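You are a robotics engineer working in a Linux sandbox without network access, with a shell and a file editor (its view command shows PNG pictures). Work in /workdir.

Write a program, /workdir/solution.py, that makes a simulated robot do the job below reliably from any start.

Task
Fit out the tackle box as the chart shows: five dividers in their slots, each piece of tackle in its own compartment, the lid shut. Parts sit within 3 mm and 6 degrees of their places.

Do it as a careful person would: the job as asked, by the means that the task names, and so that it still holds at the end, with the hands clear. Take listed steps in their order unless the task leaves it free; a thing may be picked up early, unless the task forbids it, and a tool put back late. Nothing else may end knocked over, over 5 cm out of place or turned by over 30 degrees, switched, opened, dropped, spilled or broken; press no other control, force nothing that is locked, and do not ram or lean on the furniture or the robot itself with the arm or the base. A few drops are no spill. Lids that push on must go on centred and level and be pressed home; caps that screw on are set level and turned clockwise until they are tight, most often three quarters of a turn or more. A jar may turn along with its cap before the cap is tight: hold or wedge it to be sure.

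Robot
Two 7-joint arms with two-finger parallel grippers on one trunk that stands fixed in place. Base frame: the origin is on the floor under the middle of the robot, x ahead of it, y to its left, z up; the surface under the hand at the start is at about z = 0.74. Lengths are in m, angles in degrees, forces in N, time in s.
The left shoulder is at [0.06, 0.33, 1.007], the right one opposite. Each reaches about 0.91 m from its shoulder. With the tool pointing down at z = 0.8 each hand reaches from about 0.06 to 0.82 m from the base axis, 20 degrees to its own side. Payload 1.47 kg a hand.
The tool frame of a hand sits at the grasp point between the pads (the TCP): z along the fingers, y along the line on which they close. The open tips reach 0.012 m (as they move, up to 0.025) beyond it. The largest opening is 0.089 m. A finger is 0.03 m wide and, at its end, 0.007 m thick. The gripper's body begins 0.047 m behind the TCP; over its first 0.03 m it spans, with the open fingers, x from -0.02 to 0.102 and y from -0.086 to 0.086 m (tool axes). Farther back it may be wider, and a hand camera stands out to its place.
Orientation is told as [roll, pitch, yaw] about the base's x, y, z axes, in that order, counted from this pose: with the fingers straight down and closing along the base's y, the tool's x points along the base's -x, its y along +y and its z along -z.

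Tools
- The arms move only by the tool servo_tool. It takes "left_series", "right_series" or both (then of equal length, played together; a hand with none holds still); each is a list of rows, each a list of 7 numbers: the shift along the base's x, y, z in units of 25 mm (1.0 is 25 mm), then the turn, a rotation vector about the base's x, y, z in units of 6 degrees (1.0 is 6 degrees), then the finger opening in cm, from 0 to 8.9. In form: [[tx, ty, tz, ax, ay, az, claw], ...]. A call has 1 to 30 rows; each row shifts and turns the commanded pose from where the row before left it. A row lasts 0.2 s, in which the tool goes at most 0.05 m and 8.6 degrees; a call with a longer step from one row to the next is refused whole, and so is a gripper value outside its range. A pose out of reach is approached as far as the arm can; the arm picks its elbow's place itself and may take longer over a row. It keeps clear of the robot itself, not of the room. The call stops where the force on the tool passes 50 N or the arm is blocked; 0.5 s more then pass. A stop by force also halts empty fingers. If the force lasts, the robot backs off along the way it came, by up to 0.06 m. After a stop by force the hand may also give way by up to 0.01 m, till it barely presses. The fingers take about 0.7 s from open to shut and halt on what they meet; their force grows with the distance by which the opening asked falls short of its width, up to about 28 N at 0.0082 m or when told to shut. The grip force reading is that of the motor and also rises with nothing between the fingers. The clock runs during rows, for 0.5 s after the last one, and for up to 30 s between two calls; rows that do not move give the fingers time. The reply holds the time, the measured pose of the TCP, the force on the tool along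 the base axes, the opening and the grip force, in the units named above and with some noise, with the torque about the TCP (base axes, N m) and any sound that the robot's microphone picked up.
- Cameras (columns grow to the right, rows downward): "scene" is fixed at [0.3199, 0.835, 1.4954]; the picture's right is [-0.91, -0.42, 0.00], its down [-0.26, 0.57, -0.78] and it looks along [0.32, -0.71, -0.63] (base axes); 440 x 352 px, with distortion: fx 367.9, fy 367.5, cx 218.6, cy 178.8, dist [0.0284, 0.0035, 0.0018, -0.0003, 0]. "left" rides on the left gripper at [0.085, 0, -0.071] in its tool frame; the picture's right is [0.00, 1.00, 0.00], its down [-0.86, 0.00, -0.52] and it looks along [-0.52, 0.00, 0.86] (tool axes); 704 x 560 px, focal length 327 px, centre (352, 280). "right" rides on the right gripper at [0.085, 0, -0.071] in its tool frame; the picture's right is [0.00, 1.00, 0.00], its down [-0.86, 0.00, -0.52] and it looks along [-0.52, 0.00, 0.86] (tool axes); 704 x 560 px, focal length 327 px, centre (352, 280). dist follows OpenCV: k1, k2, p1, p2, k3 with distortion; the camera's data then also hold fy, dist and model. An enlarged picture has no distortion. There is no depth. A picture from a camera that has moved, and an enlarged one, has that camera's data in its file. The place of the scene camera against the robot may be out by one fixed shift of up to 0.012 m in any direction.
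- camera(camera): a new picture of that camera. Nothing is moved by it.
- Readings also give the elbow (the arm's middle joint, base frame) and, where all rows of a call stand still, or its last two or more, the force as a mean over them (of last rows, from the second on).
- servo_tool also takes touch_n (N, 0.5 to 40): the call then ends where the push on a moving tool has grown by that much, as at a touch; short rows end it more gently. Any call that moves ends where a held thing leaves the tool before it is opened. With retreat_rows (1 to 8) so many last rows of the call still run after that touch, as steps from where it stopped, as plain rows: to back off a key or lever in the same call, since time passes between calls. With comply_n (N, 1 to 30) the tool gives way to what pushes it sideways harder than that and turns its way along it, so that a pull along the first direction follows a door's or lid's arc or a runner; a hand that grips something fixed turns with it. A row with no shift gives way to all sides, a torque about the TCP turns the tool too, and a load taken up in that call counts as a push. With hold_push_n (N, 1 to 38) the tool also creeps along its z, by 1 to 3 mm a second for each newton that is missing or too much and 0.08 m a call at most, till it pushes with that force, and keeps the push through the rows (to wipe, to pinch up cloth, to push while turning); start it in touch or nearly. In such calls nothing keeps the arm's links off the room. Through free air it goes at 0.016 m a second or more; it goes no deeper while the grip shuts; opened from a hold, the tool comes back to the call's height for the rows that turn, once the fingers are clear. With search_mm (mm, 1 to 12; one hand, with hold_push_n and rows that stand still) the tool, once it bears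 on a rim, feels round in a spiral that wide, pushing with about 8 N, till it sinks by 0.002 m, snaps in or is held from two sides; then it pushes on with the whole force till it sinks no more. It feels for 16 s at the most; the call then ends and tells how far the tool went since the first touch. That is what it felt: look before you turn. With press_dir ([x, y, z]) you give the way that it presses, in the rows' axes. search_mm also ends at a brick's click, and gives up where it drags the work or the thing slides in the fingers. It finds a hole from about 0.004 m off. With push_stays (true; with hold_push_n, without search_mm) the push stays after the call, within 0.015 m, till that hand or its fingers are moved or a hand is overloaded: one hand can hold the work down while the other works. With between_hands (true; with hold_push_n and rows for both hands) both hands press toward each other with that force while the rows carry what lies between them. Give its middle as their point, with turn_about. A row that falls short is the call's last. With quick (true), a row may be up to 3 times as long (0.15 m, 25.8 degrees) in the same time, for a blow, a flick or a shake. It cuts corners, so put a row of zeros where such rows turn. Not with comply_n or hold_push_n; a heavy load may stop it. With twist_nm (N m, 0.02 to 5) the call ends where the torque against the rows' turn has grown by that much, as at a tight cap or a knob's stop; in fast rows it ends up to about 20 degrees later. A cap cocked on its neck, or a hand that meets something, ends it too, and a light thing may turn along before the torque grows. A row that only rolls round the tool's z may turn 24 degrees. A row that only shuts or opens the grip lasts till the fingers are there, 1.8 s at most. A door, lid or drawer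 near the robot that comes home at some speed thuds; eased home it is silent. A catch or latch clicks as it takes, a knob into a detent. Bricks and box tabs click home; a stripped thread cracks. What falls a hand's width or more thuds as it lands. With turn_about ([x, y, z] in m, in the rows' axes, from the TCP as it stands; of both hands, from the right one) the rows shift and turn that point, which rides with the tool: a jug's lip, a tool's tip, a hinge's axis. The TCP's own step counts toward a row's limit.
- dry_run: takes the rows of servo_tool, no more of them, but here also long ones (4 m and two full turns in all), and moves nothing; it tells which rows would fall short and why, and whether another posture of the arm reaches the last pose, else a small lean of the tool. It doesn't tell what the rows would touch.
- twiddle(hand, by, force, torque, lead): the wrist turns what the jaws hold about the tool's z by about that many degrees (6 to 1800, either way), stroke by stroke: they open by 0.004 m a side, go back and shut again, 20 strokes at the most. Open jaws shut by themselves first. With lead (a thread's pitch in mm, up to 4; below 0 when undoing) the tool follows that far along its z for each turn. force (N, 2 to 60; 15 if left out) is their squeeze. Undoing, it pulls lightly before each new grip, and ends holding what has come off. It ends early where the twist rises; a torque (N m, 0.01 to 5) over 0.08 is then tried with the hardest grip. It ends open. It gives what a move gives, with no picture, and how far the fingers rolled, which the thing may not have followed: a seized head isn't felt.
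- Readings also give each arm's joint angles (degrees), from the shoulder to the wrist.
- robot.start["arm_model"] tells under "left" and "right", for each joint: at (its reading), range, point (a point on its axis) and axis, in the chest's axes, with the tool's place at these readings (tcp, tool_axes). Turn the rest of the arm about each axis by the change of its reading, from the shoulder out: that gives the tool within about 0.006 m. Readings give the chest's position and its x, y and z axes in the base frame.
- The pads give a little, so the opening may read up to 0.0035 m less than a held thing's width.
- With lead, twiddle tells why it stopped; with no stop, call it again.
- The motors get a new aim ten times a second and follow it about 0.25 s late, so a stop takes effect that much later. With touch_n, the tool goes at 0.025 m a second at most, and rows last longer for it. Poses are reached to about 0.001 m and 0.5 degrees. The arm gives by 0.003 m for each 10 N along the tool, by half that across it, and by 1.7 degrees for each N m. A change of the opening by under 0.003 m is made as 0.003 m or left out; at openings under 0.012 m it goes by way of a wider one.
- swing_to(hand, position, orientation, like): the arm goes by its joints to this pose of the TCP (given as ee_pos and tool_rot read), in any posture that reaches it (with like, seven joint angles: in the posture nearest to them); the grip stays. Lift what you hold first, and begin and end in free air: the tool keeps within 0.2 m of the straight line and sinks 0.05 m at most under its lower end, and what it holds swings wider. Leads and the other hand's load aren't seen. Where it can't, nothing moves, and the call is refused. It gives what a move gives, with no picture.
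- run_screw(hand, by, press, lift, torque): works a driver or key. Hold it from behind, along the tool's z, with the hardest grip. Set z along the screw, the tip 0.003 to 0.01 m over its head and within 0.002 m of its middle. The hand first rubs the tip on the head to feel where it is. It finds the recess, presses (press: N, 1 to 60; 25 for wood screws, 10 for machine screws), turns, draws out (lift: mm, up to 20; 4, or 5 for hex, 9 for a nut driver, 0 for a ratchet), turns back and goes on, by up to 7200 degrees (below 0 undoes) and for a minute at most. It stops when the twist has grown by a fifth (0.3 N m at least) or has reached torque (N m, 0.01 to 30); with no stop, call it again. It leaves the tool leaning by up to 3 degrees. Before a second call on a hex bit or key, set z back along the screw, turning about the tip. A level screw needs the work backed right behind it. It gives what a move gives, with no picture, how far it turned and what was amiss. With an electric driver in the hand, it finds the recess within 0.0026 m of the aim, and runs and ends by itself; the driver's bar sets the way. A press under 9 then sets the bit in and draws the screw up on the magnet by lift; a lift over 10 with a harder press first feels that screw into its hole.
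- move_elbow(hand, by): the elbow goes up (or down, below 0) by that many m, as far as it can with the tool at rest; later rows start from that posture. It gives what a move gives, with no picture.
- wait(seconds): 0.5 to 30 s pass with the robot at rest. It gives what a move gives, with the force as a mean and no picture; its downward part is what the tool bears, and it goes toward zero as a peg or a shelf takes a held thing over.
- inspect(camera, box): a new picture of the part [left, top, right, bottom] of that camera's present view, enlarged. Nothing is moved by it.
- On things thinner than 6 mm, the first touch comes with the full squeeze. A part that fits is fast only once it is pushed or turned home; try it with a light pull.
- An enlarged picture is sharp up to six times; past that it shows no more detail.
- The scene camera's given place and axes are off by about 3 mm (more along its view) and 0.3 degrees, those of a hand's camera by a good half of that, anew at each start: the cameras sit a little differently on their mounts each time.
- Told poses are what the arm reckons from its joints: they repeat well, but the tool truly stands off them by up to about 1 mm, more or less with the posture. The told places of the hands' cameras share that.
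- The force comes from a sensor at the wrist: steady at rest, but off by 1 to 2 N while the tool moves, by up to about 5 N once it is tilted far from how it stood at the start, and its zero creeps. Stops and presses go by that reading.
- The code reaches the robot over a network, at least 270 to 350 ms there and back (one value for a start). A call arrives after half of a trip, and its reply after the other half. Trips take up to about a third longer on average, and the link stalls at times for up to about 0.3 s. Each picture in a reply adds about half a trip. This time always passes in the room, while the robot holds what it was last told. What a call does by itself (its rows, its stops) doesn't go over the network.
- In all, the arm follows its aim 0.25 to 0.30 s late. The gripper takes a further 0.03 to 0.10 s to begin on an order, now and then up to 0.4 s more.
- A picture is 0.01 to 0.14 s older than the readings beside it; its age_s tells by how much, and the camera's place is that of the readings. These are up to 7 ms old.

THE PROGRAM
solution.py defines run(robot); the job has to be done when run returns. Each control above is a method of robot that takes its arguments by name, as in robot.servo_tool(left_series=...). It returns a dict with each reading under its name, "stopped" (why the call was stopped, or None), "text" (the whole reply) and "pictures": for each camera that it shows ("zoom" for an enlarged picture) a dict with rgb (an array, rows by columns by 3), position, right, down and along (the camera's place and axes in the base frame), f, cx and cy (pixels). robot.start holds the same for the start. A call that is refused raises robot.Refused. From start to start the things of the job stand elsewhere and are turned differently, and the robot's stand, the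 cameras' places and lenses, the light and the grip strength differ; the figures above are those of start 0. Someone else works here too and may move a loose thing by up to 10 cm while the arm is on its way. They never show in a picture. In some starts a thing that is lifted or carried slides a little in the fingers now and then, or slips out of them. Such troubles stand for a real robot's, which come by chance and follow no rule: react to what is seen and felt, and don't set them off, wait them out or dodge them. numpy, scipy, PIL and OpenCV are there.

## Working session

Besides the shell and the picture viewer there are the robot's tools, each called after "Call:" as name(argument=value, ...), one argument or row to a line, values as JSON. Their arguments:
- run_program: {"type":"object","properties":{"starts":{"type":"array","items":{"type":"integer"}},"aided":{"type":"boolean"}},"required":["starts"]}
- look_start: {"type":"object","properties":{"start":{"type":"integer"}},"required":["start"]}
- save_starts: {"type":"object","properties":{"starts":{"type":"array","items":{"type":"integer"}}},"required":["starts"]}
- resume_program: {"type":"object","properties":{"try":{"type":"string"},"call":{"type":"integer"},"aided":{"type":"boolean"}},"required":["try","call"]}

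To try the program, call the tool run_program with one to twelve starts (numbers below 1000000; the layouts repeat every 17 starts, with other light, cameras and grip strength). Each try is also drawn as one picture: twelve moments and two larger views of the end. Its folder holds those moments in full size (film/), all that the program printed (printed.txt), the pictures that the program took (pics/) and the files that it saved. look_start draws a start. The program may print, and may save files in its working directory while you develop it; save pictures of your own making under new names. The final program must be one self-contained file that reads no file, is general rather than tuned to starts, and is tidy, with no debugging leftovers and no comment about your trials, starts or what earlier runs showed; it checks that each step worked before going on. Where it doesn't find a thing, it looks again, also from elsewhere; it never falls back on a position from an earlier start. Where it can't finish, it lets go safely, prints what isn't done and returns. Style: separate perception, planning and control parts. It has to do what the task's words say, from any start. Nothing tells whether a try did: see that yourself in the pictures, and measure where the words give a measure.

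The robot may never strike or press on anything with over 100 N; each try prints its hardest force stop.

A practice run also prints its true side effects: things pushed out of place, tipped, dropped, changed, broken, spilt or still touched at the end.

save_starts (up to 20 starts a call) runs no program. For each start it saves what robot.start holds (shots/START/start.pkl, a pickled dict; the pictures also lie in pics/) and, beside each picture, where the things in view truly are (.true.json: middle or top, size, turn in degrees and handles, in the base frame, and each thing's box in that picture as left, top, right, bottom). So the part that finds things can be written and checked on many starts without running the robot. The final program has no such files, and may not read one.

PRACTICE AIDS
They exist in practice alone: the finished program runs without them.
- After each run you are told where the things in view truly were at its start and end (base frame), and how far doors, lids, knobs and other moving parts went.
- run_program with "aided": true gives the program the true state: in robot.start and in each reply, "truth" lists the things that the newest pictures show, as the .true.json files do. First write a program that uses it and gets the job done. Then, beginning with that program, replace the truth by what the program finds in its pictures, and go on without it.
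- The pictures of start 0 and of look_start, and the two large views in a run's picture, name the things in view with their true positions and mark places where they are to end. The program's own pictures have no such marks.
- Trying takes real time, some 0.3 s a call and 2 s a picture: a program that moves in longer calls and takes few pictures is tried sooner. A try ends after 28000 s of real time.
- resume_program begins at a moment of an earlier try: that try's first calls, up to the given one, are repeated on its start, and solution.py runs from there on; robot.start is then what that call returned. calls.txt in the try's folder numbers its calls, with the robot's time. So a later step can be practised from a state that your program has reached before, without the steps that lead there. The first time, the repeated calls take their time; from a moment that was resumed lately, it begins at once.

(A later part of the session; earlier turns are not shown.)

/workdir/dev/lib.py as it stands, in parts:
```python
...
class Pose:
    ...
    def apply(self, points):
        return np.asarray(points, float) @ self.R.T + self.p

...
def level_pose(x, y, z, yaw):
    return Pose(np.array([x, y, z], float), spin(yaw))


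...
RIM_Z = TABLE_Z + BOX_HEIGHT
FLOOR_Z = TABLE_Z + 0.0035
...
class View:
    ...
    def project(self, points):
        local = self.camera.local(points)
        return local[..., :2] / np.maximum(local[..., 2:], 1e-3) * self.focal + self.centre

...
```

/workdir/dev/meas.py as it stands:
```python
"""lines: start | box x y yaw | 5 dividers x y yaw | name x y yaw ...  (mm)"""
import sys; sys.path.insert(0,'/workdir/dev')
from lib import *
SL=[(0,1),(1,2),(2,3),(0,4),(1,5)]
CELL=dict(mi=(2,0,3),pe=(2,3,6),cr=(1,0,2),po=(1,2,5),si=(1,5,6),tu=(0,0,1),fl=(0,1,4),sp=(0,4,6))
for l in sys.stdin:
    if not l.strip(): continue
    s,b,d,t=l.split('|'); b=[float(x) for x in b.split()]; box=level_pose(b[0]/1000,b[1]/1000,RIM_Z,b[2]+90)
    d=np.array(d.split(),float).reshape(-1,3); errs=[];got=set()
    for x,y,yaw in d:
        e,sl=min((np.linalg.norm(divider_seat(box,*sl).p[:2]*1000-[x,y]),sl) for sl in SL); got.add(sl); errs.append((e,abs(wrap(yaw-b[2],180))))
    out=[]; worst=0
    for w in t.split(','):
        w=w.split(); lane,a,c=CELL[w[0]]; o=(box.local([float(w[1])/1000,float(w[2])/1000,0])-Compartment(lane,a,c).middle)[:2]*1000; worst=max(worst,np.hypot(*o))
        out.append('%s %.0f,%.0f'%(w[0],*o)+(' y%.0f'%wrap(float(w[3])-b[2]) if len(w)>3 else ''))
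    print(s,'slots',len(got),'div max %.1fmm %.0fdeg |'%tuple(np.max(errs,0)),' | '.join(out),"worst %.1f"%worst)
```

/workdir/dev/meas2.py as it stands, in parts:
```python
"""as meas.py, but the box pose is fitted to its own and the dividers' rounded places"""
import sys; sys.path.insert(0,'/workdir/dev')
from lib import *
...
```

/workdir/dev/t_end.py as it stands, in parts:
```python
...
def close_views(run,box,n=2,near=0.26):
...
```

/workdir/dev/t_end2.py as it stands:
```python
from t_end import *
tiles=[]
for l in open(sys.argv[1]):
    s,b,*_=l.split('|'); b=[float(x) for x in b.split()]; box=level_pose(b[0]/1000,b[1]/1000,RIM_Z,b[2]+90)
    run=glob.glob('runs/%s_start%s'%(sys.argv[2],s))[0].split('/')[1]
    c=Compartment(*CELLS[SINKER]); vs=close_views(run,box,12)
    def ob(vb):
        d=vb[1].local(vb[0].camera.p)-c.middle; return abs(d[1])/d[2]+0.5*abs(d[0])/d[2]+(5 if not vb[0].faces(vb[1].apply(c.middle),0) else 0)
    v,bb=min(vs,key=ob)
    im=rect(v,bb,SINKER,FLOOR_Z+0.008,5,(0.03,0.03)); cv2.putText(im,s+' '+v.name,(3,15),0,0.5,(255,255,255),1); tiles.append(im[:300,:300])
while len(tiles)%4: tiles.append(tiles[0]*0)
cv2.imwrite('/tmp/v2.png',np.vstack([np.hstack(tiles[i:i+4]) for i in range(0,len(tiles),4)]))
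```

View /tmp/e1.png

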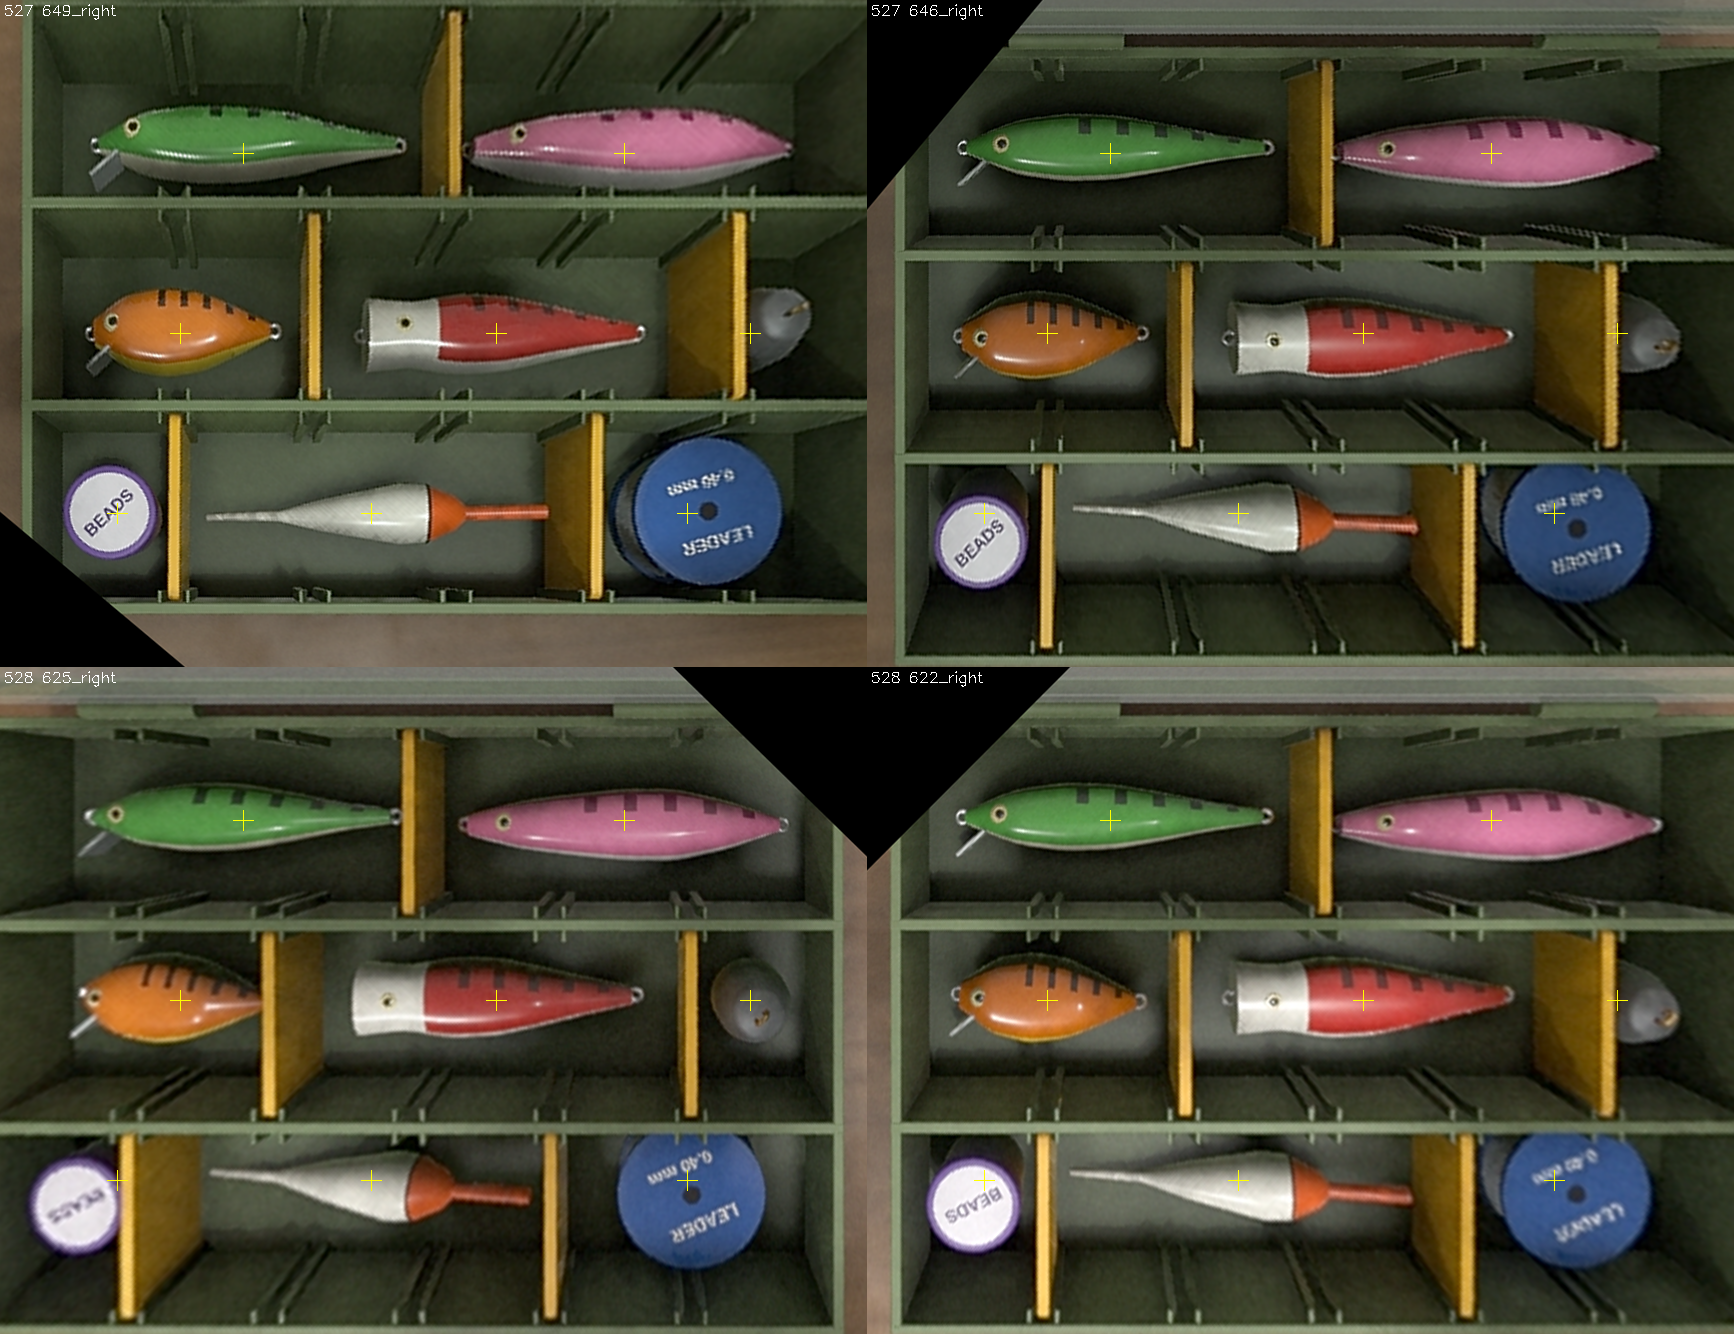

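View /tmp/e2.png

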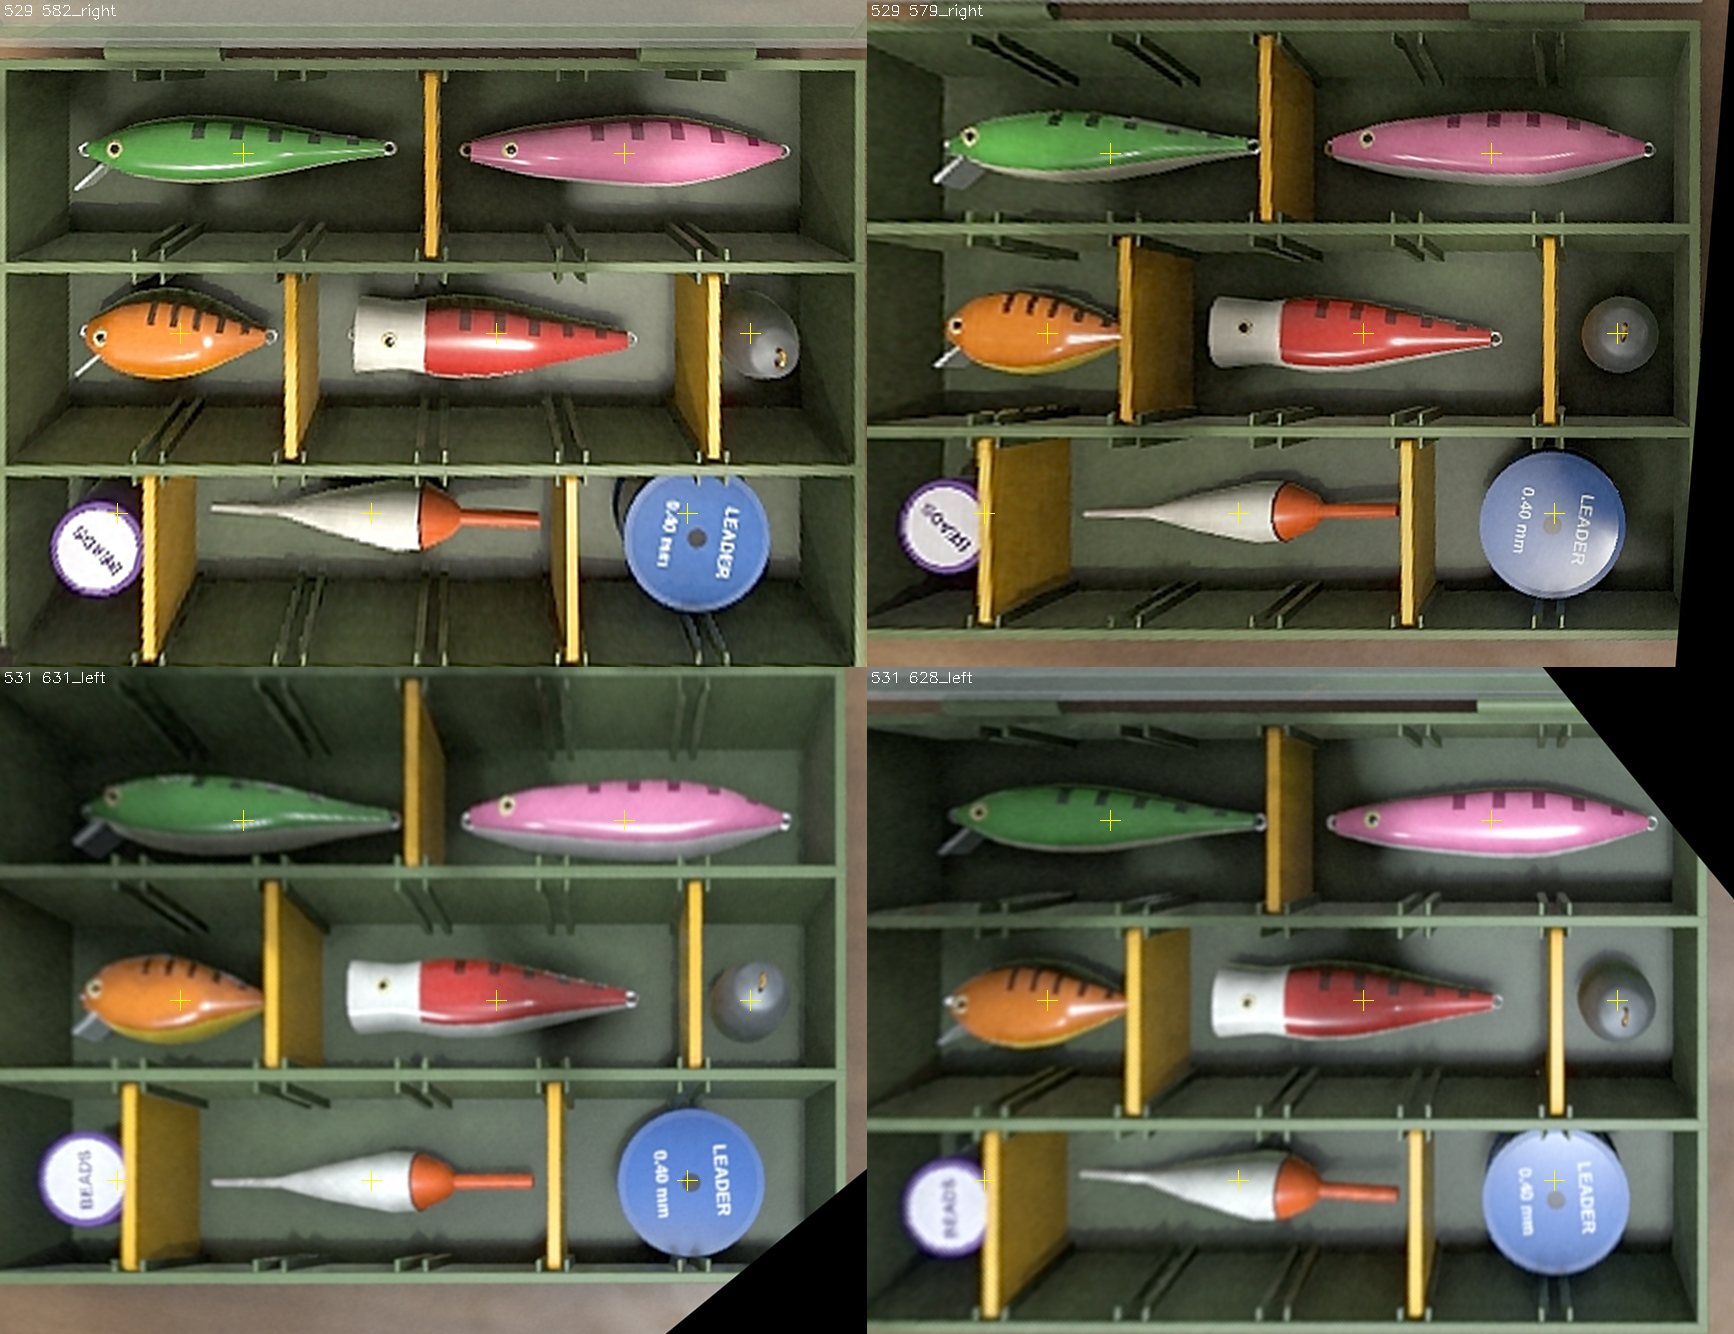

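View /tmp/e3.png

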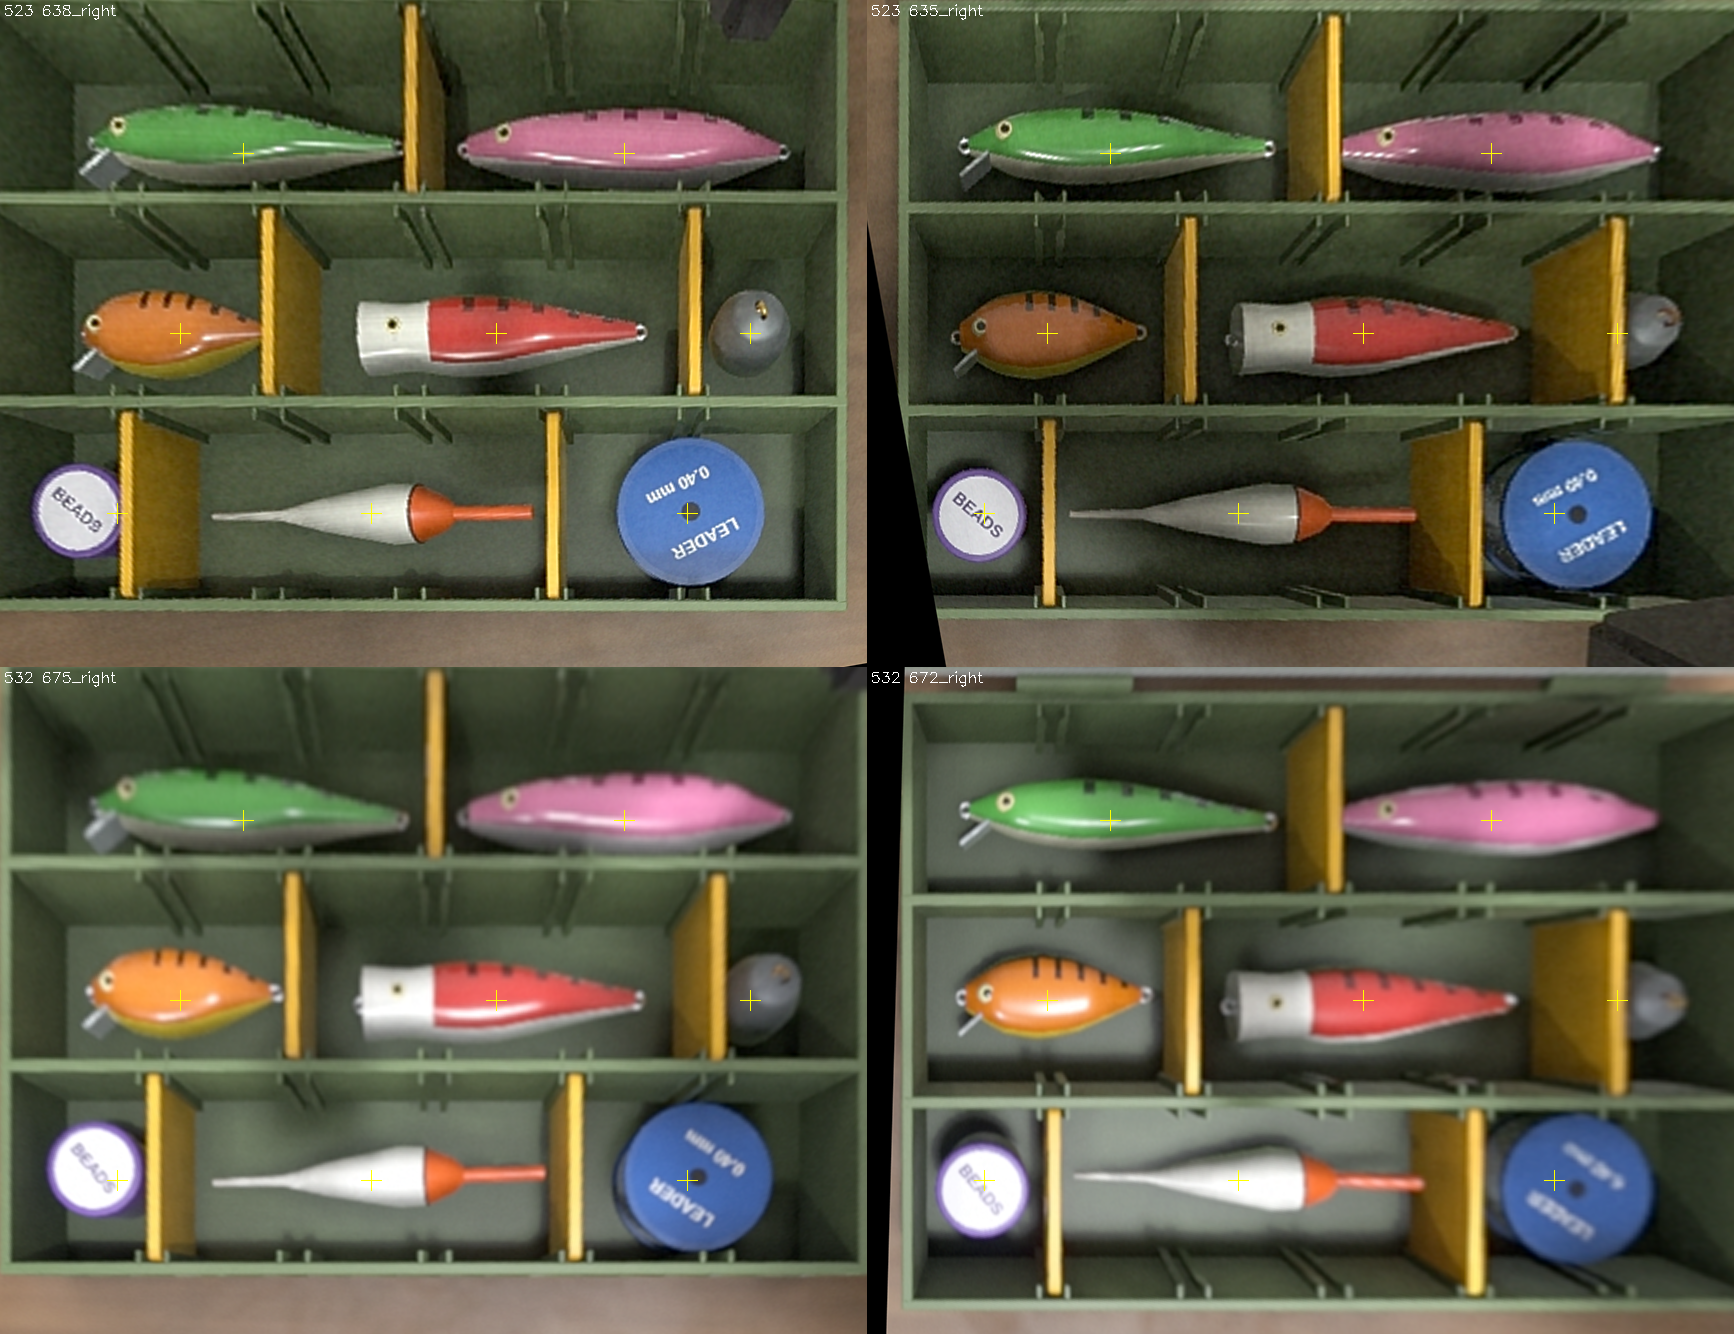

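Call:
run_program(
  starts=[533,534,535,536,537,538,539],
)

```text
start 533: the program ran to its end; ended at 1155 s after 608 calls; force stops 0; side effects: none; picture: runs/089_start533/film.png
truly, at the start (base frame, m): tackle box middle [0.619, -0.033, 0.758], turned -103.0 degrees; yellow divider middle [0.615, 0.3, 0.767], turned -90.0 degrees; yellow divider middle [0.615, 0.26, 0.767], turned -90.0 degrees; yellow divider middle [0.615, 0.22, 0.767], turned -90.0 degrees; yellow divider middle [0.615, 0.18, 0.767], turned -90.0 degrees; yellow divider middle [0.615, 0.14, 0.767], turned -90.0 degrees; green minnow lure middle [0.466, -0.295, 0.748], turned 48.0 degrees; pink pencil lure middle [0.59, -0.285, 0.76], turned -90.0 degrees; orange crank lure middle [0.58, -0.404, 0.76], turned -90.0 degrees; red popper lure middle [0.787, -0.246, 0.748], turned 145.0 degrees; bell sinker middle [0.633, -0.405, 0.763], turned -90.0 degrees; purple bead tub middle [0.524, -0.481, 0.753], turned 10.0 degrees; white float middle [0.72, -0.282, 0.76], turned 90.0 degrees; blue leader spool middle [0.58, -0.484, 0.748], turned -54.0 degrees; tackle board middle [0.615, -0.335, 0.75], turned -90.0 degrees; divider board middle [0.615, 0.22, 0.75], turned -90.0 degrees
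truly, at the end (base frame, m): tackle box middle [0.619, -0.03, 0.758], turned -104.0 degrees; yellow divider middle [0.586, 0.056, 0.759], turned -104.0 degrees; yellow divider middle [0.629, 0.006, 0.759], turned -104.0 degrees; yellow divider middle [0.672, -0.043, 0.759], turned 76.0 degrees; yellow divider middle [0.558, -0.054, 0.759], turned -104.0 degrees; yellow divider middle [0.601, -0.103, 0.759], turned -104.0 degrees; green minnow lure middle [0.686, 0.013, 0.752], turned -103.0 degrees; pink pencil lure middle [0.658, -0.099, 0.752], turned -105.0 degrees; orange crank lure middle [0.638, 0.044, 0.752], turned -101.0 degrees; red popper lure middle [0.615, -0.048, 0.752], turned -105.0 degrees; bell sinker middle [0.596, -0.122, 0.755], turned 170.0 degrees; purple bead tub middle [0.59, 0.075, 0.755], turned -179.0 degrees; white float middle [0.572, 0.001, 0.752], turned -104.0 degrees; blue leader spool middle [0.548, -0.09, 0.752], turned -132.0 degrees; tackle board middle [0.615, -0.335, 0.75], turned -90.0 degrees; divider board middle [0.615, 0.226, 0.75], turned -89.0 degrees
truly, parts that move: tackle box lid turns from 0 (shut) to 125 (open) degrees: 125 at the start, -0 to 125 on the way, -0 at the end
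The tackle box is fitted out and shut.

start 534: the program ran to its end; ended at 1024 s after 538 calls; force stops 0; side effects: none; picture: runs/089_start534/film.png
truly, at the start (base frame, m): tackle box middle [0.539, -0.085, 0.758], turned -88.0 degrees; yellow divider middle [0.56, 0.242, 0.767], turned -107.0 degrees; yellow divider middle [0.548, 0.203, 0.767], turned -107.0 degrees; yellow divider middle [0.536, 0.165, 0.767], turned -107.0 degrees; yellow divider middle [0.525, 0.127, 0.767], turned -107.0 degrees; yellow divider middle [0.513, 0.089, 0.767], turned -107.0 degrees; green minnow lure middle [0.408, -0.071, 0.748], turned 75.0 degrees; pink pencil lure middle [0.49, -0.335, 0.76], turned -90.0 degrees; orange crank lure middle [0.48, -0.454, 0.76], turned -90.0 degrees; red popper lure middle [0.697, -0.265, 0.748], turned 74.0 degrees; bell sinker middle [0.533, -0.455, 0.763], turned -90.0 degrees; purple bead tub middle [0.362, -0.337, 0.751], turned -42.0 degrees; white float middle [0.409, -0.254, 0.748], turned 4.0 degrees; blue leader spool middle [0.644, -0.415, 0.754], turned 34.0 degrees; tackle board middle [0.515, -0.385, 0.75], turned -90.0 degrees; divider board middle [0.536, 0.165, 0.75], turned -107.0 degrees
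truly, at the end (base frame, m): tackle box middle [0.535, -0.088, 0.758], turned -88.0 degrees; yellow divider middle [0.479, -0.014, 0.759], turned -88.0 degrees; yellow divider middle [0.534, -0.05, 0.759], turned -88.0 degrees; yellow divider middle [0.589, -0.087, 0.759], turned 92.0 degrees; yellow divider middle [0.482, -0.128, 0.759], turned -88.0 degrees; yellow divider middle [0.537, -0.164, 0.759], turned -88.0 degrees; green minnow lure middle [0.588, -0.028, 0.752], turned -90.0 degrees; pink pencil lure middle [0.591, -0.144, 0.752], turned -88.0 degrees; orange crank lure middle [0.533, -0.011, 0.752], turned -90.0 degrees; red popper lure middle [0.535, -0.106, 0.752], turned -87.0 degrees; bell sinker middle [0.538, -0.183, 0.755], turned -88.0 degrees; purple bead tub middle [0.479, 0.005, 0.755], turned -80.0 degrees; white float middle [0.481, -0.07, 0.752], turned -88.0 degrees; blue leader spool middle [0.483, -0.166, 0.752], turned 40.0 degrees; tackle board middle [0.515, -0.385, 0.75], turned -90.0 degrees; divider board middle [0.537, 0.167, 0.75], turned -107.0 degrees
truly, parts that move: tackle box lid turns from 0 (shut) to 125 (open) degrees: 125 at the start, -0 to 125 on the way, -0 at the end
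Setback: the divider slipped out.
Setback: the pencil slipped out.
The tackle box is fitted out and shut.

start 535: the program ran to its end; ended at 1165 s after 607 calls; force stops 0; side effects: none; picture: runs/089_start535/film.png
truly, at the start (base frame, m): tackle box middle [0.623, -0.016, 0.758], turned -89.0 degrees; yellow divider middle [0.603, 0.299, 0.767], turned -91.0 degrees; yellow divider middle [0.603, 0.259, 0.767], turned -91.0 degrees; yellow divider middle [0.603, 0.219, 0.767], turned -91.0 degrees; yellow divider middle [0.602, 0.179, 0.767], turned -91.0 degrees; yellow divider middle [0.602, 0.139, 0.767], turned -91.0 degrees; green minnow lure middle [0.513, -0.265, 0.76], turned -79.0 degrees; pink pencil lure middle [0.59, -0.285, 0.76], turned -90.0 degrees; orange crank lure middle [0.58, -0.404, 0.76], turned -90.0 degrees; red popper lure middle [0.479, -0.083, 0.748], turned 19.0 degrees; bell sinker middle [0.633, -0.405, 0.763], turned -90.0 degrees; purple bead tub middle [0.463, -0.46, 0.751], turned 123.0 degrees; white float middle [0.697, -0.477, 0.748], turned -146.0 degrees; blue leader spool middle [0.764, -0.367, 0.748], turned 70.0 degrees; divider board middle [0.603, 0.219, 0.75], turned -91.0 degrees; tackle box lid middle [0.757, -0.014, 0.847], turned to 125.0 degrees (shut 0.0, open 125.0)
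truly, at the end (base frame, m): tackle box middle [0.614, -0.015, 0.758], turned -90.0 degrees; yellow divider middle [0.559, 0.06, 0.759], turned -89.0 degrees; yellow divider middle [0.614, 0.023, 0.759], turned -90.0 degrees; yellow divider middle [0.669, -0.015, 0.759], turned 90.0 degrees; yellow divider middle [0.56, -0.053, 0.759], turned -90.0 degrees; yellow divider middle [0.615, -0.091, 0.759], turned 90.0 degrees; green minnow lure middle [0.668, 0.043, 0.752], turned -93.0 degrees; pink pencil lure middle [0.669, -0.073, 0.752], turned -89.0 degrees; orange crank lure middle [0.614, 0.061, 0.752], turned -89.0 degrees; red popper lure middle [0.615, -0.035, 0.752], turned -90.0 degrees; bell sinker middle [0.616, -0.111, 0.755], turned 116.0 degrees; purple bead tub middle [0.56, 0.079, 0.755], turned 81.0 degrees; white float middle [0.559, 0.004, 0.752], turned -88.0 degrees; blue leader spool middle [0.561, -0.091, 0.752], turned 114.0 degrees; tackle board middle [0.615, -0.335, 0.75], turned -90.0 degrees; divider board middle [0.603, 0.225, 0.75], turned -90.0 degrees
truly, parts that move: tackle box lid turns from 0 (shut) to 125 (open) degrees: 125 at the start, -0 to 125 on the way, -0 at the end
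Setback: the leader spool slipped out.
The tackle box is fitted out and shut.

start 536: the program ran to its end; ended at 904 s after 496 calls; force stops 0; side effects: none; picture: runs/089_start536/film.png
truly, at the start (base frame, m): tackle box middle [0.645, -0.085, 0.758], turned -101.0 degrees; yellow divider middle [0.615, 0.25, 0.767], turned -90.0 degrees; yellow divider middle [0.615, 0.21, 0.767], turned -90.0 degrees; yellow divider middle [0.615, 0.17, 0.767], turned -90.0 degrees; yellow divider middle [0.615, 0.13, 0.767], turned -90.0 degrees; yellow divider middle [0.615, 0.09, 0.767], turned -90.0 degrees; green minnow lure middle [0.458, -0.174, 0.748], turned -73.0 degrees; pink pencil lure middle [0.621, -0.336, 0.76], turned -97.0 degrees; orange crank lure middle [0.597, -0.453, 0.76], turned -97.0 degrees; red popper lure middle [0.733, -0.396, 0.76], turned 159.0 degrees; bell sinker middle [0.65, -0.46, 0.763], turned -97.0 degrees; purple bead tub middle [0.456, -0.518, 0.751], turned 144.0 degrees; white float middle [0.503, -0.426, 0.751], turned -175.0 degrees; blue leader spool middle [0.465, -0.267, 0.748], turned -164.0 degrees; tackle board middle [0.64, -0.388, 0.75], turned -97.0 degrees; divider board middle [0.615, 0.17, 0.75], turned -90.0 degrees
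truly, at the end (base frame, m): tackle box middle [0.641, -0.084, 0.758], turned -102.0 degrees; yellow divider middle [0.604, 0.001, 0.759], turned -102.0 degrees; yellow divider middle [0.649, -0.046, 0.759], turned -102.0 degrees; yellow divider middle [0.695, -0.094, 0.759], turned -102.0 degrees; yellow divider middle [0.581, -0.109, 0.759], turned -102.0 degrees; yellow divider middle [0.627, -0.158, 0.759], turned -102.0 degrees; green minnow lure middle [0.706, -0.038, 0.752], turned -101.0 degrees; pink pencil lure middle [0.683, -0.15, 0.752], turned -102.0 degrees; orange crank lure middle [0.657, -0.008, 0.752], turned -101.0 degrees; red popper lure middle [0.638, -0.102, 0.752], turned -103.0 degrees; bell sinker middle [0.622, -0.177, 0.755], turned 130.0 degrees; purple bead tub middle [0.609, 0.021, 0.755], turned 86.0 degrees; white float middle [0.592, -0.055, 0.752], turned -102.0 degrees; blue leader spool middle [0.573, -0.147, 0.752], turned 63.0 degrees; tackle board middle [0.64, -0.388, 0.75], turned -97.0 degrees
truly, parts that move: tackle box lid turns from 0 (shut) to 125 (open) degrees: 125 at the start, -0 to 125 on the way, -0 at the end
Setback: the divider slipped out.
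Setback: the pencil slipped out.
The tackle box is fitted out and shut.

start 537: the program ran to its end; ended at 1056 s after 548 calls; force stops 0; side effects: none; picture: runs/089_start537/film.png
truly, at the start (base frame, m): tackle box middle [0.481, -0.006, 0.758], turned -93.0 degrees; yellow divider middle [0.467, 0.344, 0.767], turned -96.0 degrees; yellow divider middle [0.463, 0.304, 0.767], turned -96.0 degrees; yellow divider middle [0.459, 0.264, 0.767], turned -96.0 degrees; yellow divider middle [0.455, 0.225, 0.767], turned -96.0 degrees; yellow divider middle [0.451, 0.185, 0.767], turned -96.0 degrees; green minnow lure middle [0.293, -0.26, 0.748], turned 103.0 degrees; pink pencil lure middle [0.44, -0.235, 0.76], turned -90.0 degrees; orange crank lure middle [0.43, -0.354, 0.76], turned -90.0 degrees; red popper lure middle [0.438, -0.441, 0.748], turned -60.0 degrees; bell sinker middle [0.483, -0.355, 0.763], turned -90.0 degrees; purple bead tub middle [0.592, -0.297, 0.751], turned -78.0 degrees; white float middle [0.615, -0.413, 0.748], turned 64.0 degrees; blue leader spool middle [0.598, -0.178, 0.748], turned 121.0 degrees; tackle board middle [0.465, -0.285, 0.75], turned -90.0 degrees; tackle box lid middle [0.615, -0.014, 0.847], turned to 125.0 degrees (shut 0.0, open 125.0)
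truly, at the end (base frame, m): tackle box middle [0.479, -0.006, 0.758], turned -94.0 degrees; yellow divider middle [0.431, 0.073, 0.759], turned -94.0 degrees; yellow divider middle [0.482, 0.032, 0.759], turned -94.0 degrees; yellow divider middle [0.533, -0.01, 0.759], turned 86.0 degrees; yellow divider middle [0.422, -0.04, 0.759], turned -94.0 degrees; yellow divider middle [0.474, -0.082, 0.759], turned -94.0 degrees; green minnow lure middle [0.538, 0.047, 0.752], turned -95.0 degrees; pink pencil lure middle [0.529, -0.067, 0.752], turned -94.0 degrees; orange crank lure middle [0.484, 0.069, 0.752], turned -95.0 degrees; red popper lure middle [0.478, -0.024, 0.752], turned -94.0 degrees; bell sinker middle [0.472, -0.101, 0.755], turned -107.0 degrees; purple bead tub middle [0.431, 0.093, 0.755], turned -112.0 degrees; white float middle [0.426, 0.016, 0.752], turned -94.0 degrees; blue leader spool middle [0.42, -0.078, 0.752], turned 70.0 degrees; tackle board middle [0.465, -0.285, 0.75], turned -90.0 degrees; divider board middle [0.459, 0.265, 0.75], turned -96.0 degrees
truly, parts that move: tackle box lid turns from 0 (shut) to 125 (open) degrees: 125 at the start, -0 to 125 on the way, -0 at the end
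Setback: the pencil slipped out.
The tackle box is fitted out and shut.

start 538: the program ran to its end; ended at 1069 s after 581 calls; force stops 0; side effects: none; picture: runs/089_start538/film.png
truly, at the start (base frame, m): tackle box middle [0.638, -0.003, 0.758], turned -93.0 degrees; yellow divider middle [0.605, 0.333, 0.767], turned -91.0 degrees; yellow divider middle [0.604, 0.293, 0.767], turned -91.0 degrees; yellow divider middle [0.604, 0.253, 0.767], turned -91.0 degrees; yellow divider middle [0.603, 0.213, 0.767], turned -91.0 degrees; yellow divider middle [0.602, 0.173, 0.767], turned -91.0 degrees; green minnow lure middle [0.463, -0.209, 0.748], turned 131.0 degrees; pink pencil lure middle [0.614, -0.234, 0.76], turned -96.0 degrees; orange crank lure middle [0.591, -0.351, 0.76], turned -96.0 degrees; red popper lure middle [0.763, -0.297, 0.748], turned -96.0 degrees; bell sinker middle [0.644, -0.358, 0.763], turned -96.0 degrees; purple bead tub middle [0.448, -0.291, 0.751], turned -151.0 degrees; white float middle [0.486, -0.133, 0.748], turned 177.0 degrees; blue leader spool middle [0.736, -0.415, 0.758], turned 115.0 degrees; tackle board middle [0.633, -0.286, 0.75], turned -96.0 degrees; tackle box lid middle [0.772, -0.009, 0.847], turned to 125.0 degrees (shut 0.0, open 125.0)
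truly, at the end (base frame, m): tackle box middle [0.631, -0.005, 0.758], turned -93.0 degrees; yellow divider middle [0.581, 0.073, 0.759], turned -93.0 degrees; yellow divider middle [0.633, 0.033, 0.759], turned -93.0 degrees; yellow divider middle [0.685, -0.007, 0.759], turned 87.0 degrees; yellow divider middle [0.575, -0.04, 0.759], turned -93.0 degrees; yellow divider middle [0.627, -0.08, 0.759], turned -93.0 degrees; green minnow lure middle [0.689, 0.049, 0.752], turned -94.0 degrees; pink pencil lure middle [0.683, -0.063, 0.752], turned -93.0 degrees; orange crank lure middle [0.634, 0.072, 0.752], turned -93.0 degrees; red popper lure middle [0.629, -0.023, 0.752], turned -93.0 degrees; bell sinker middle [0.626, -0.1, 0.755], turned 155.0 degrees; purple bead tub middle [0.583, 0.093, 0.755], turned -169.0 degrees; white float middle [0.577, 0.017, 0.752], turned -93.0 degrees; blue leader spool middle [0.573, -0.079, 0.752], turned 113.0 degrees; divider board middle [0.603, 0.247, 0.75], turned -92.0 degrees; tackle board middle [0.633, -0.286, 0.75], turned -96.0 degrees
truly, parts that move: tackle box lid turns from 0 (shut) to 125 (open) degrees: 125 at the start, -0 to 125 on the way, -0 at the end
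Setback: the fingers missed the minnow.
Setback: the pencil slipped out.
Setback: the popper has moved.
The tackle box is fitted out and shut.

start 539: the program ran to its end; ended at 1214 s after 588 calls; force stops 0; side effects: none; picture: runs/089_start539/film.png
truly, at the start (base frame, m): tackle box middle [0.57, 0.017, 0.758], turned -93.0 degrees; yellow divider middle [0.566, 0.338, 0.767], turned -92.0 degrees; yellow divider middle [0.564, 0.298, 0.767], turned -92.0 degrees; yellow divider middle [0.563, 0.258, 0.767], turned -92.0 degrees; yellow divider middle [0.561, 0.218, 0.767], turned -92.0 degrees; yellow divider middle [0.56, 0.178, 0.767], turned -92.0 degrees; green minnow lure middle [0.723, -0.165, 0.748], turned -32.0 degrees; pink pencil lure middle [0.54, -0.235, 0.76], turned -90.0 degrees; orange crank lure middle [0.53, -0.354, 0.76], turned -90.0 degrees; red popper lure middle [0.709, -0.313, 0.748], turned 81.0 degrees; bell sinker middle [0.583, -0.355, 0.763], turned -90.0 degrees; purple bead tub middle [0.411, -0.241, 0.751], turned 105.0 degrees; white float middle [0.434, -0.383, 0.751], turned -175.0 degrees; blue leader spool middle [0.624, -0.426, 0.748], turned 40.0 degrees; tackle box lid middle [0.705, 0.01, 0.847], turned to 125.0 degrees (shut 0.0, open 125.0); divider board middle [0.563, 0.258, 0.75], turned -92.0 degrees
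truly, at the end (base frame, m): tackle box middle [0.566, 0.016, 0.758], turned -93.0 degrees; yellow divider middle [0.516, 0.094, 0.759], turned -93.0 degrees; yellow divider middle [0.568, 0.053, 0.759], turned -93.0 degrees; yellow divider middle [0.62, 0.013, 0.759], turned 87.0 degrees; yellow divider middle [0.51, -0.019, 0.759], turned -93.0 degrees; yellow divider middle [0.562, -0.06, 0.759], turned -93.0 degrees; green minnow lure middle [0.623, 0.071, 0.752], turned -93.0 degrees; pink pencil lure middle [0.617, -0.043, 0.752], turned -92.0 degrees; orange crank lure middle [0.57, 0.091, 0.752], turned -93.0 degrees; red popper lure middle [0.565, -0.002, 0.752], turned -93.0 degrees; purple bead tub middle [0.518, 0.113, 0.755], turned 132.0 degrees; white float middle [0.514, 0.038, 0.752], turned -92.0 degrees; blue leader spool middle [0.507, -0.057, 0.752], turned 141.0 degrees; tackle board middle [0.565, -0.285, 0.75], turned -90.0 degrees; divider board middle [0.563, 0.26, 0.75], turned -92.0 degrees
truly, parts that move: tackle box lid turns from 0 (shut) to 125 (open) degrees: 125 at the start, -0 to 125 on the way, -0 at the end
Setback: the fingers missed the minnow.
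Setback: the float slipped out.
The tackle box is fitted out and shut.
```

```bash
cd /workdir && grep -l "missed the pencil" runs/*/printed.txt | wc -l; grep -h "Setback" runs/0[6-8]*/printed.txt | sort | uniq -c | sort -rn | head -30; head -5 runs/088_start524/calls.txt | cut -c1-300; grep -n "missed" solution.py
```

```text
7
     16 Setback: the divider slipped out.
      7 Setback: the pencil slipped out.
      7 Setback: the divider has moved.
      5 Setback: the minnow slipped out.
      5 Setback: the fingers missed the crank.
      4 Setback: the popper slipped out.
      4 Setback: the leader spool slipped out.
      4 Setback: the float wasn't found.
      3 Setback: the fingers missed the popper.
      3 Setback: the divider didn't go in.
      3 Setback: the bead tub slipped out.
      2 [93] Setback: the divider slipped out.
      2 Setback: the float slipped out.
      2 Setback: the fingers missed the pencil.
      2 Setback: the fingers missed the minnow.
      1 [99] Setback: the divider can't be put down as it sits in the fingers.
      1 [993] Setback: the fingers missed the divider.
      1 [97] Setback: the divider has moved.
      1 [978] Setback: the fingers missed the divider.
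      1 [949] Setback: the fingers missed the divider.
      1 [934] Setback: the divider has moved.
      1 [925] Setback: the divider has moved.
      1 [916] Setback: the fingers were blocked at the divider.
      1 [902] Setback: the divider has moved.
      1 [893] Setback: the divider has moved.
      1 [884] Setback: the divider has moved.
      1 [873] Setback: the divider has moved.
      1 [86] Setback: the divider didn't go in.
      1 [864] Setback: the fingers missed the divider.
      1 [85] Setback: the left hand didn't arrive: None.
1 2.9 s servo_tool
2 3.2 s camera
3 5.4 s servo_tool
4 5.7 s camera
5 9.0 s servo_tool
2716:            raise Setback(f"the fingers {'were blocked at' if blocked else 'missed'} the {name}")
```

```bash
cd /workdir && cat > dev/r089.txt <<'E'
533|619 -30 -104|586 56 -104 629 6 -104 672 -43 76 558 -54 -104 601 -103 -104|mi 686 13 -103,pe 658 -99 -105,cr 638 44 -101,po 615 -48 -105,si 596 -122,tu 590 75,fl 572 1 -104,sp 548 -90
534|535 -88 -88|479 -14 -88 534 -50 -88 589 -87 92 482 -128 -88 537 -164 -88|mi 588 -28 -90,pe 591 -144 -88,cr 533 -11 -90,po 535 -106 -87,si 538 -183,tu 479 5,fl 481 -70 -88,sp 483 -166
535|614 -15 -90|559 60 -89 614 23 -90 669 -15 90 560 -53 -90 615 -91 90|mi 668 43 -93,pe 669 -73 -89,cr 614 61 -89,po 615 -35 -90,si 616 -111,tu 560 79,fl 559 4 -88,sp 561 -91
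536|641 -84 -102|604 1 -102 649 -46 -102 695 -94 -102 581 -109 -102 627 -158 -102|mi 706 -38 -101,pe 683 -150 -102,cr 657 -8 -101,po 638 -102 -103,si 622 -177,tu 609 21,fl 592 -55 -102,sp 573 -147
537|479 -6 -94|431 73 -94 482 32 -94 533 -10 86 422 -40 -94 474 -82 -94|mi 538 47 -95,pe 529 -67 -94,cr 484 69 -95,po 478 -24 -94,si 472 -101,tu 431 93,fl 426 16 -94,sp 420 -78
538|631 -5 -93|581 73 -93 633 33 -93 685 -7 87 575 -40 -93 627 -80 -93|mi 689 49 -94,pe 683 -63 -93,cr 634 72 -93,po 629 -23 -93,si 626 -100,tu 583 93,fl 577 17 -93,sp 573 -79
539|566 16 -93|516 94 -93 568 53 -93 620 13 87 510 -19 -93 562 -60 -93|mi 623 71 -93,pe 617 -43 -92,cr 570 91 -93,po 565 -2 -93,tu 518 113,fl 514 38 -92,sp 507 -57
E
python3 dev/meas2.py < dev/r089.txt; python3 dev/t_end2.py dev/r089.txt 089; cp /tmp/v2.png /tmp/s.png
cat > /tmp/ends1.py <<'E'
import sys; sys.path.insert(0,'/workdir/dev')
from t_end import *
tiles=[]
for l in open(sys.argv[1]):
    s,b,*_=l.split('|')
    if sys.argv[3:] and s not in sys.argv[3:]: continue
    b=[float(x) for x in b.split()]; box=level_pose(b[0]/1000,b[1]/1000,RIM_Z,b[2]+90)
    run=glob.glob('runs/%s_start%s'%(sys.argv[2],s))[0].split('/')[1]
    v,bb=close_views(run,box,1)[0]; k=0.0005
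    ys,xs=np.meshgrid(np.arange(0.13,-0.13,-k),np.arange(0.1,-0.1,-k))
    P=bb.apply(np.stack([xs,ys,0*xs+FLOOR_Z+0.008-RIM_Z],-1)); px=v.project(P.reshape(-1,3)).reshape(*xs.shape,2).astype(np.float32)
    im=cv2.remap((np.clip(v.rgb,0,1)**0.8*255).astype(np.uint8)[...,::-1].copy(),px[...,0],px[...,1],cv2.INTER_CUBIC)
    cv2.putText(im,s+' '+v.name,(3,15),0,0.5,(255,255,255),1); tiles.append(im)
while len(tiles)%3: tiles.append(tiles[0]*0)
cv2.imwrite('/tmp/v2.png',np.vstack([np.hstack(tiles[i:i+3]) for i in range(0,len(tiles),3)]))
E
python3 /tmp/ends1.py dev/r089.txt 089
```

```text
533 5 div 0.5 0| mi 0.0,0.8 y1|pe 0.2,-0.1 y-1|cr -0.1,0.4 y3|po 0.0,0.4 y-1|si -0.3,0.1|tu -0.2,-0.1|fl 0.4,-0.2 y0|sp -0.7,0.6 WORST 0.9
534 5 div 0.6 0| mi 0.7,1.4 y-2|pe 0.4,-0.1 y0|cr 0.2,1.1 y-2|po -0.5,1.0 y1|si 0.3,0.1|tu 0.7,-0.1|fl 0.6,0.9 y0|sp -0.2,-0.2 WORST 1.6
535 5 div 0.9 1| mi 0.2,0.5 y-3|pe 0.5,-1.0 y1|cr 0.3,0.0 y1|po 0.7,-1.1 y-0|si 1.3,-1.0|tu 0.4,-0.5|fl -1.0,0.6 y2|sp 0.4,0.5 WORST 1.6
536 5 div 0.9 0| mi -0.0,0.4 y1|pe 0.0,0.6 y-0|cr -0.1,1.1 y1|po 0.3,0.1 y-1|si -0.3,-0.5|tu 1.1,1.0|fl -0.2,-0.8 y-0|sp -0.3,0.2 WORST 1.4
537 5 div 0.8 0| mi 0.9,-0.0 y-1|pe 0.1,0.1 y0|cr -0.5,-0.8 y-1|po 0.2,0.9 y0|si -0.3,-0.2|tu -1.1,0.5|fl -0.6,-0.6 y0|sp 0.2,0.1 WORST 1.2
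538 5 div 0.6 0| mi 1.2,-0.6 y-1|pe 0.9,1.8 y-0|cr -0.9,0.8 y-0|po -1.1,0.6 y-0|si -0.2,-0.4|tu 1.1,0.4|fl -1.0,0.2 y-0|sp -0.2,-0.9 WORST 2.0
539 5 div 0.5 0| mi 0.0,0.9 y0|pe 0.0,1.3 y1|cr 0.0,-0.7 y0|po -0.1,1.1 y0|tu 0.9,-0.3|fl 0.9,0.6 y1|sp -1.1,0.3 WORST 1.3
mi [0.4 0.5] [0.5 0.6]
pe [0.3 0.4] [0.3 0.9]
cr [-0.1  0.3] [0.4 0.7]
po [-0.1  0.4] [0.5 0.7]
si [ 0.1 -0.3] [0.6 0.4]
tu [0.4 0.1] [0.8 0.5]
fl [-0.1  0.1] [0.7 0.6]
sp [-0.3  0.1] [0.5 0.5]
```

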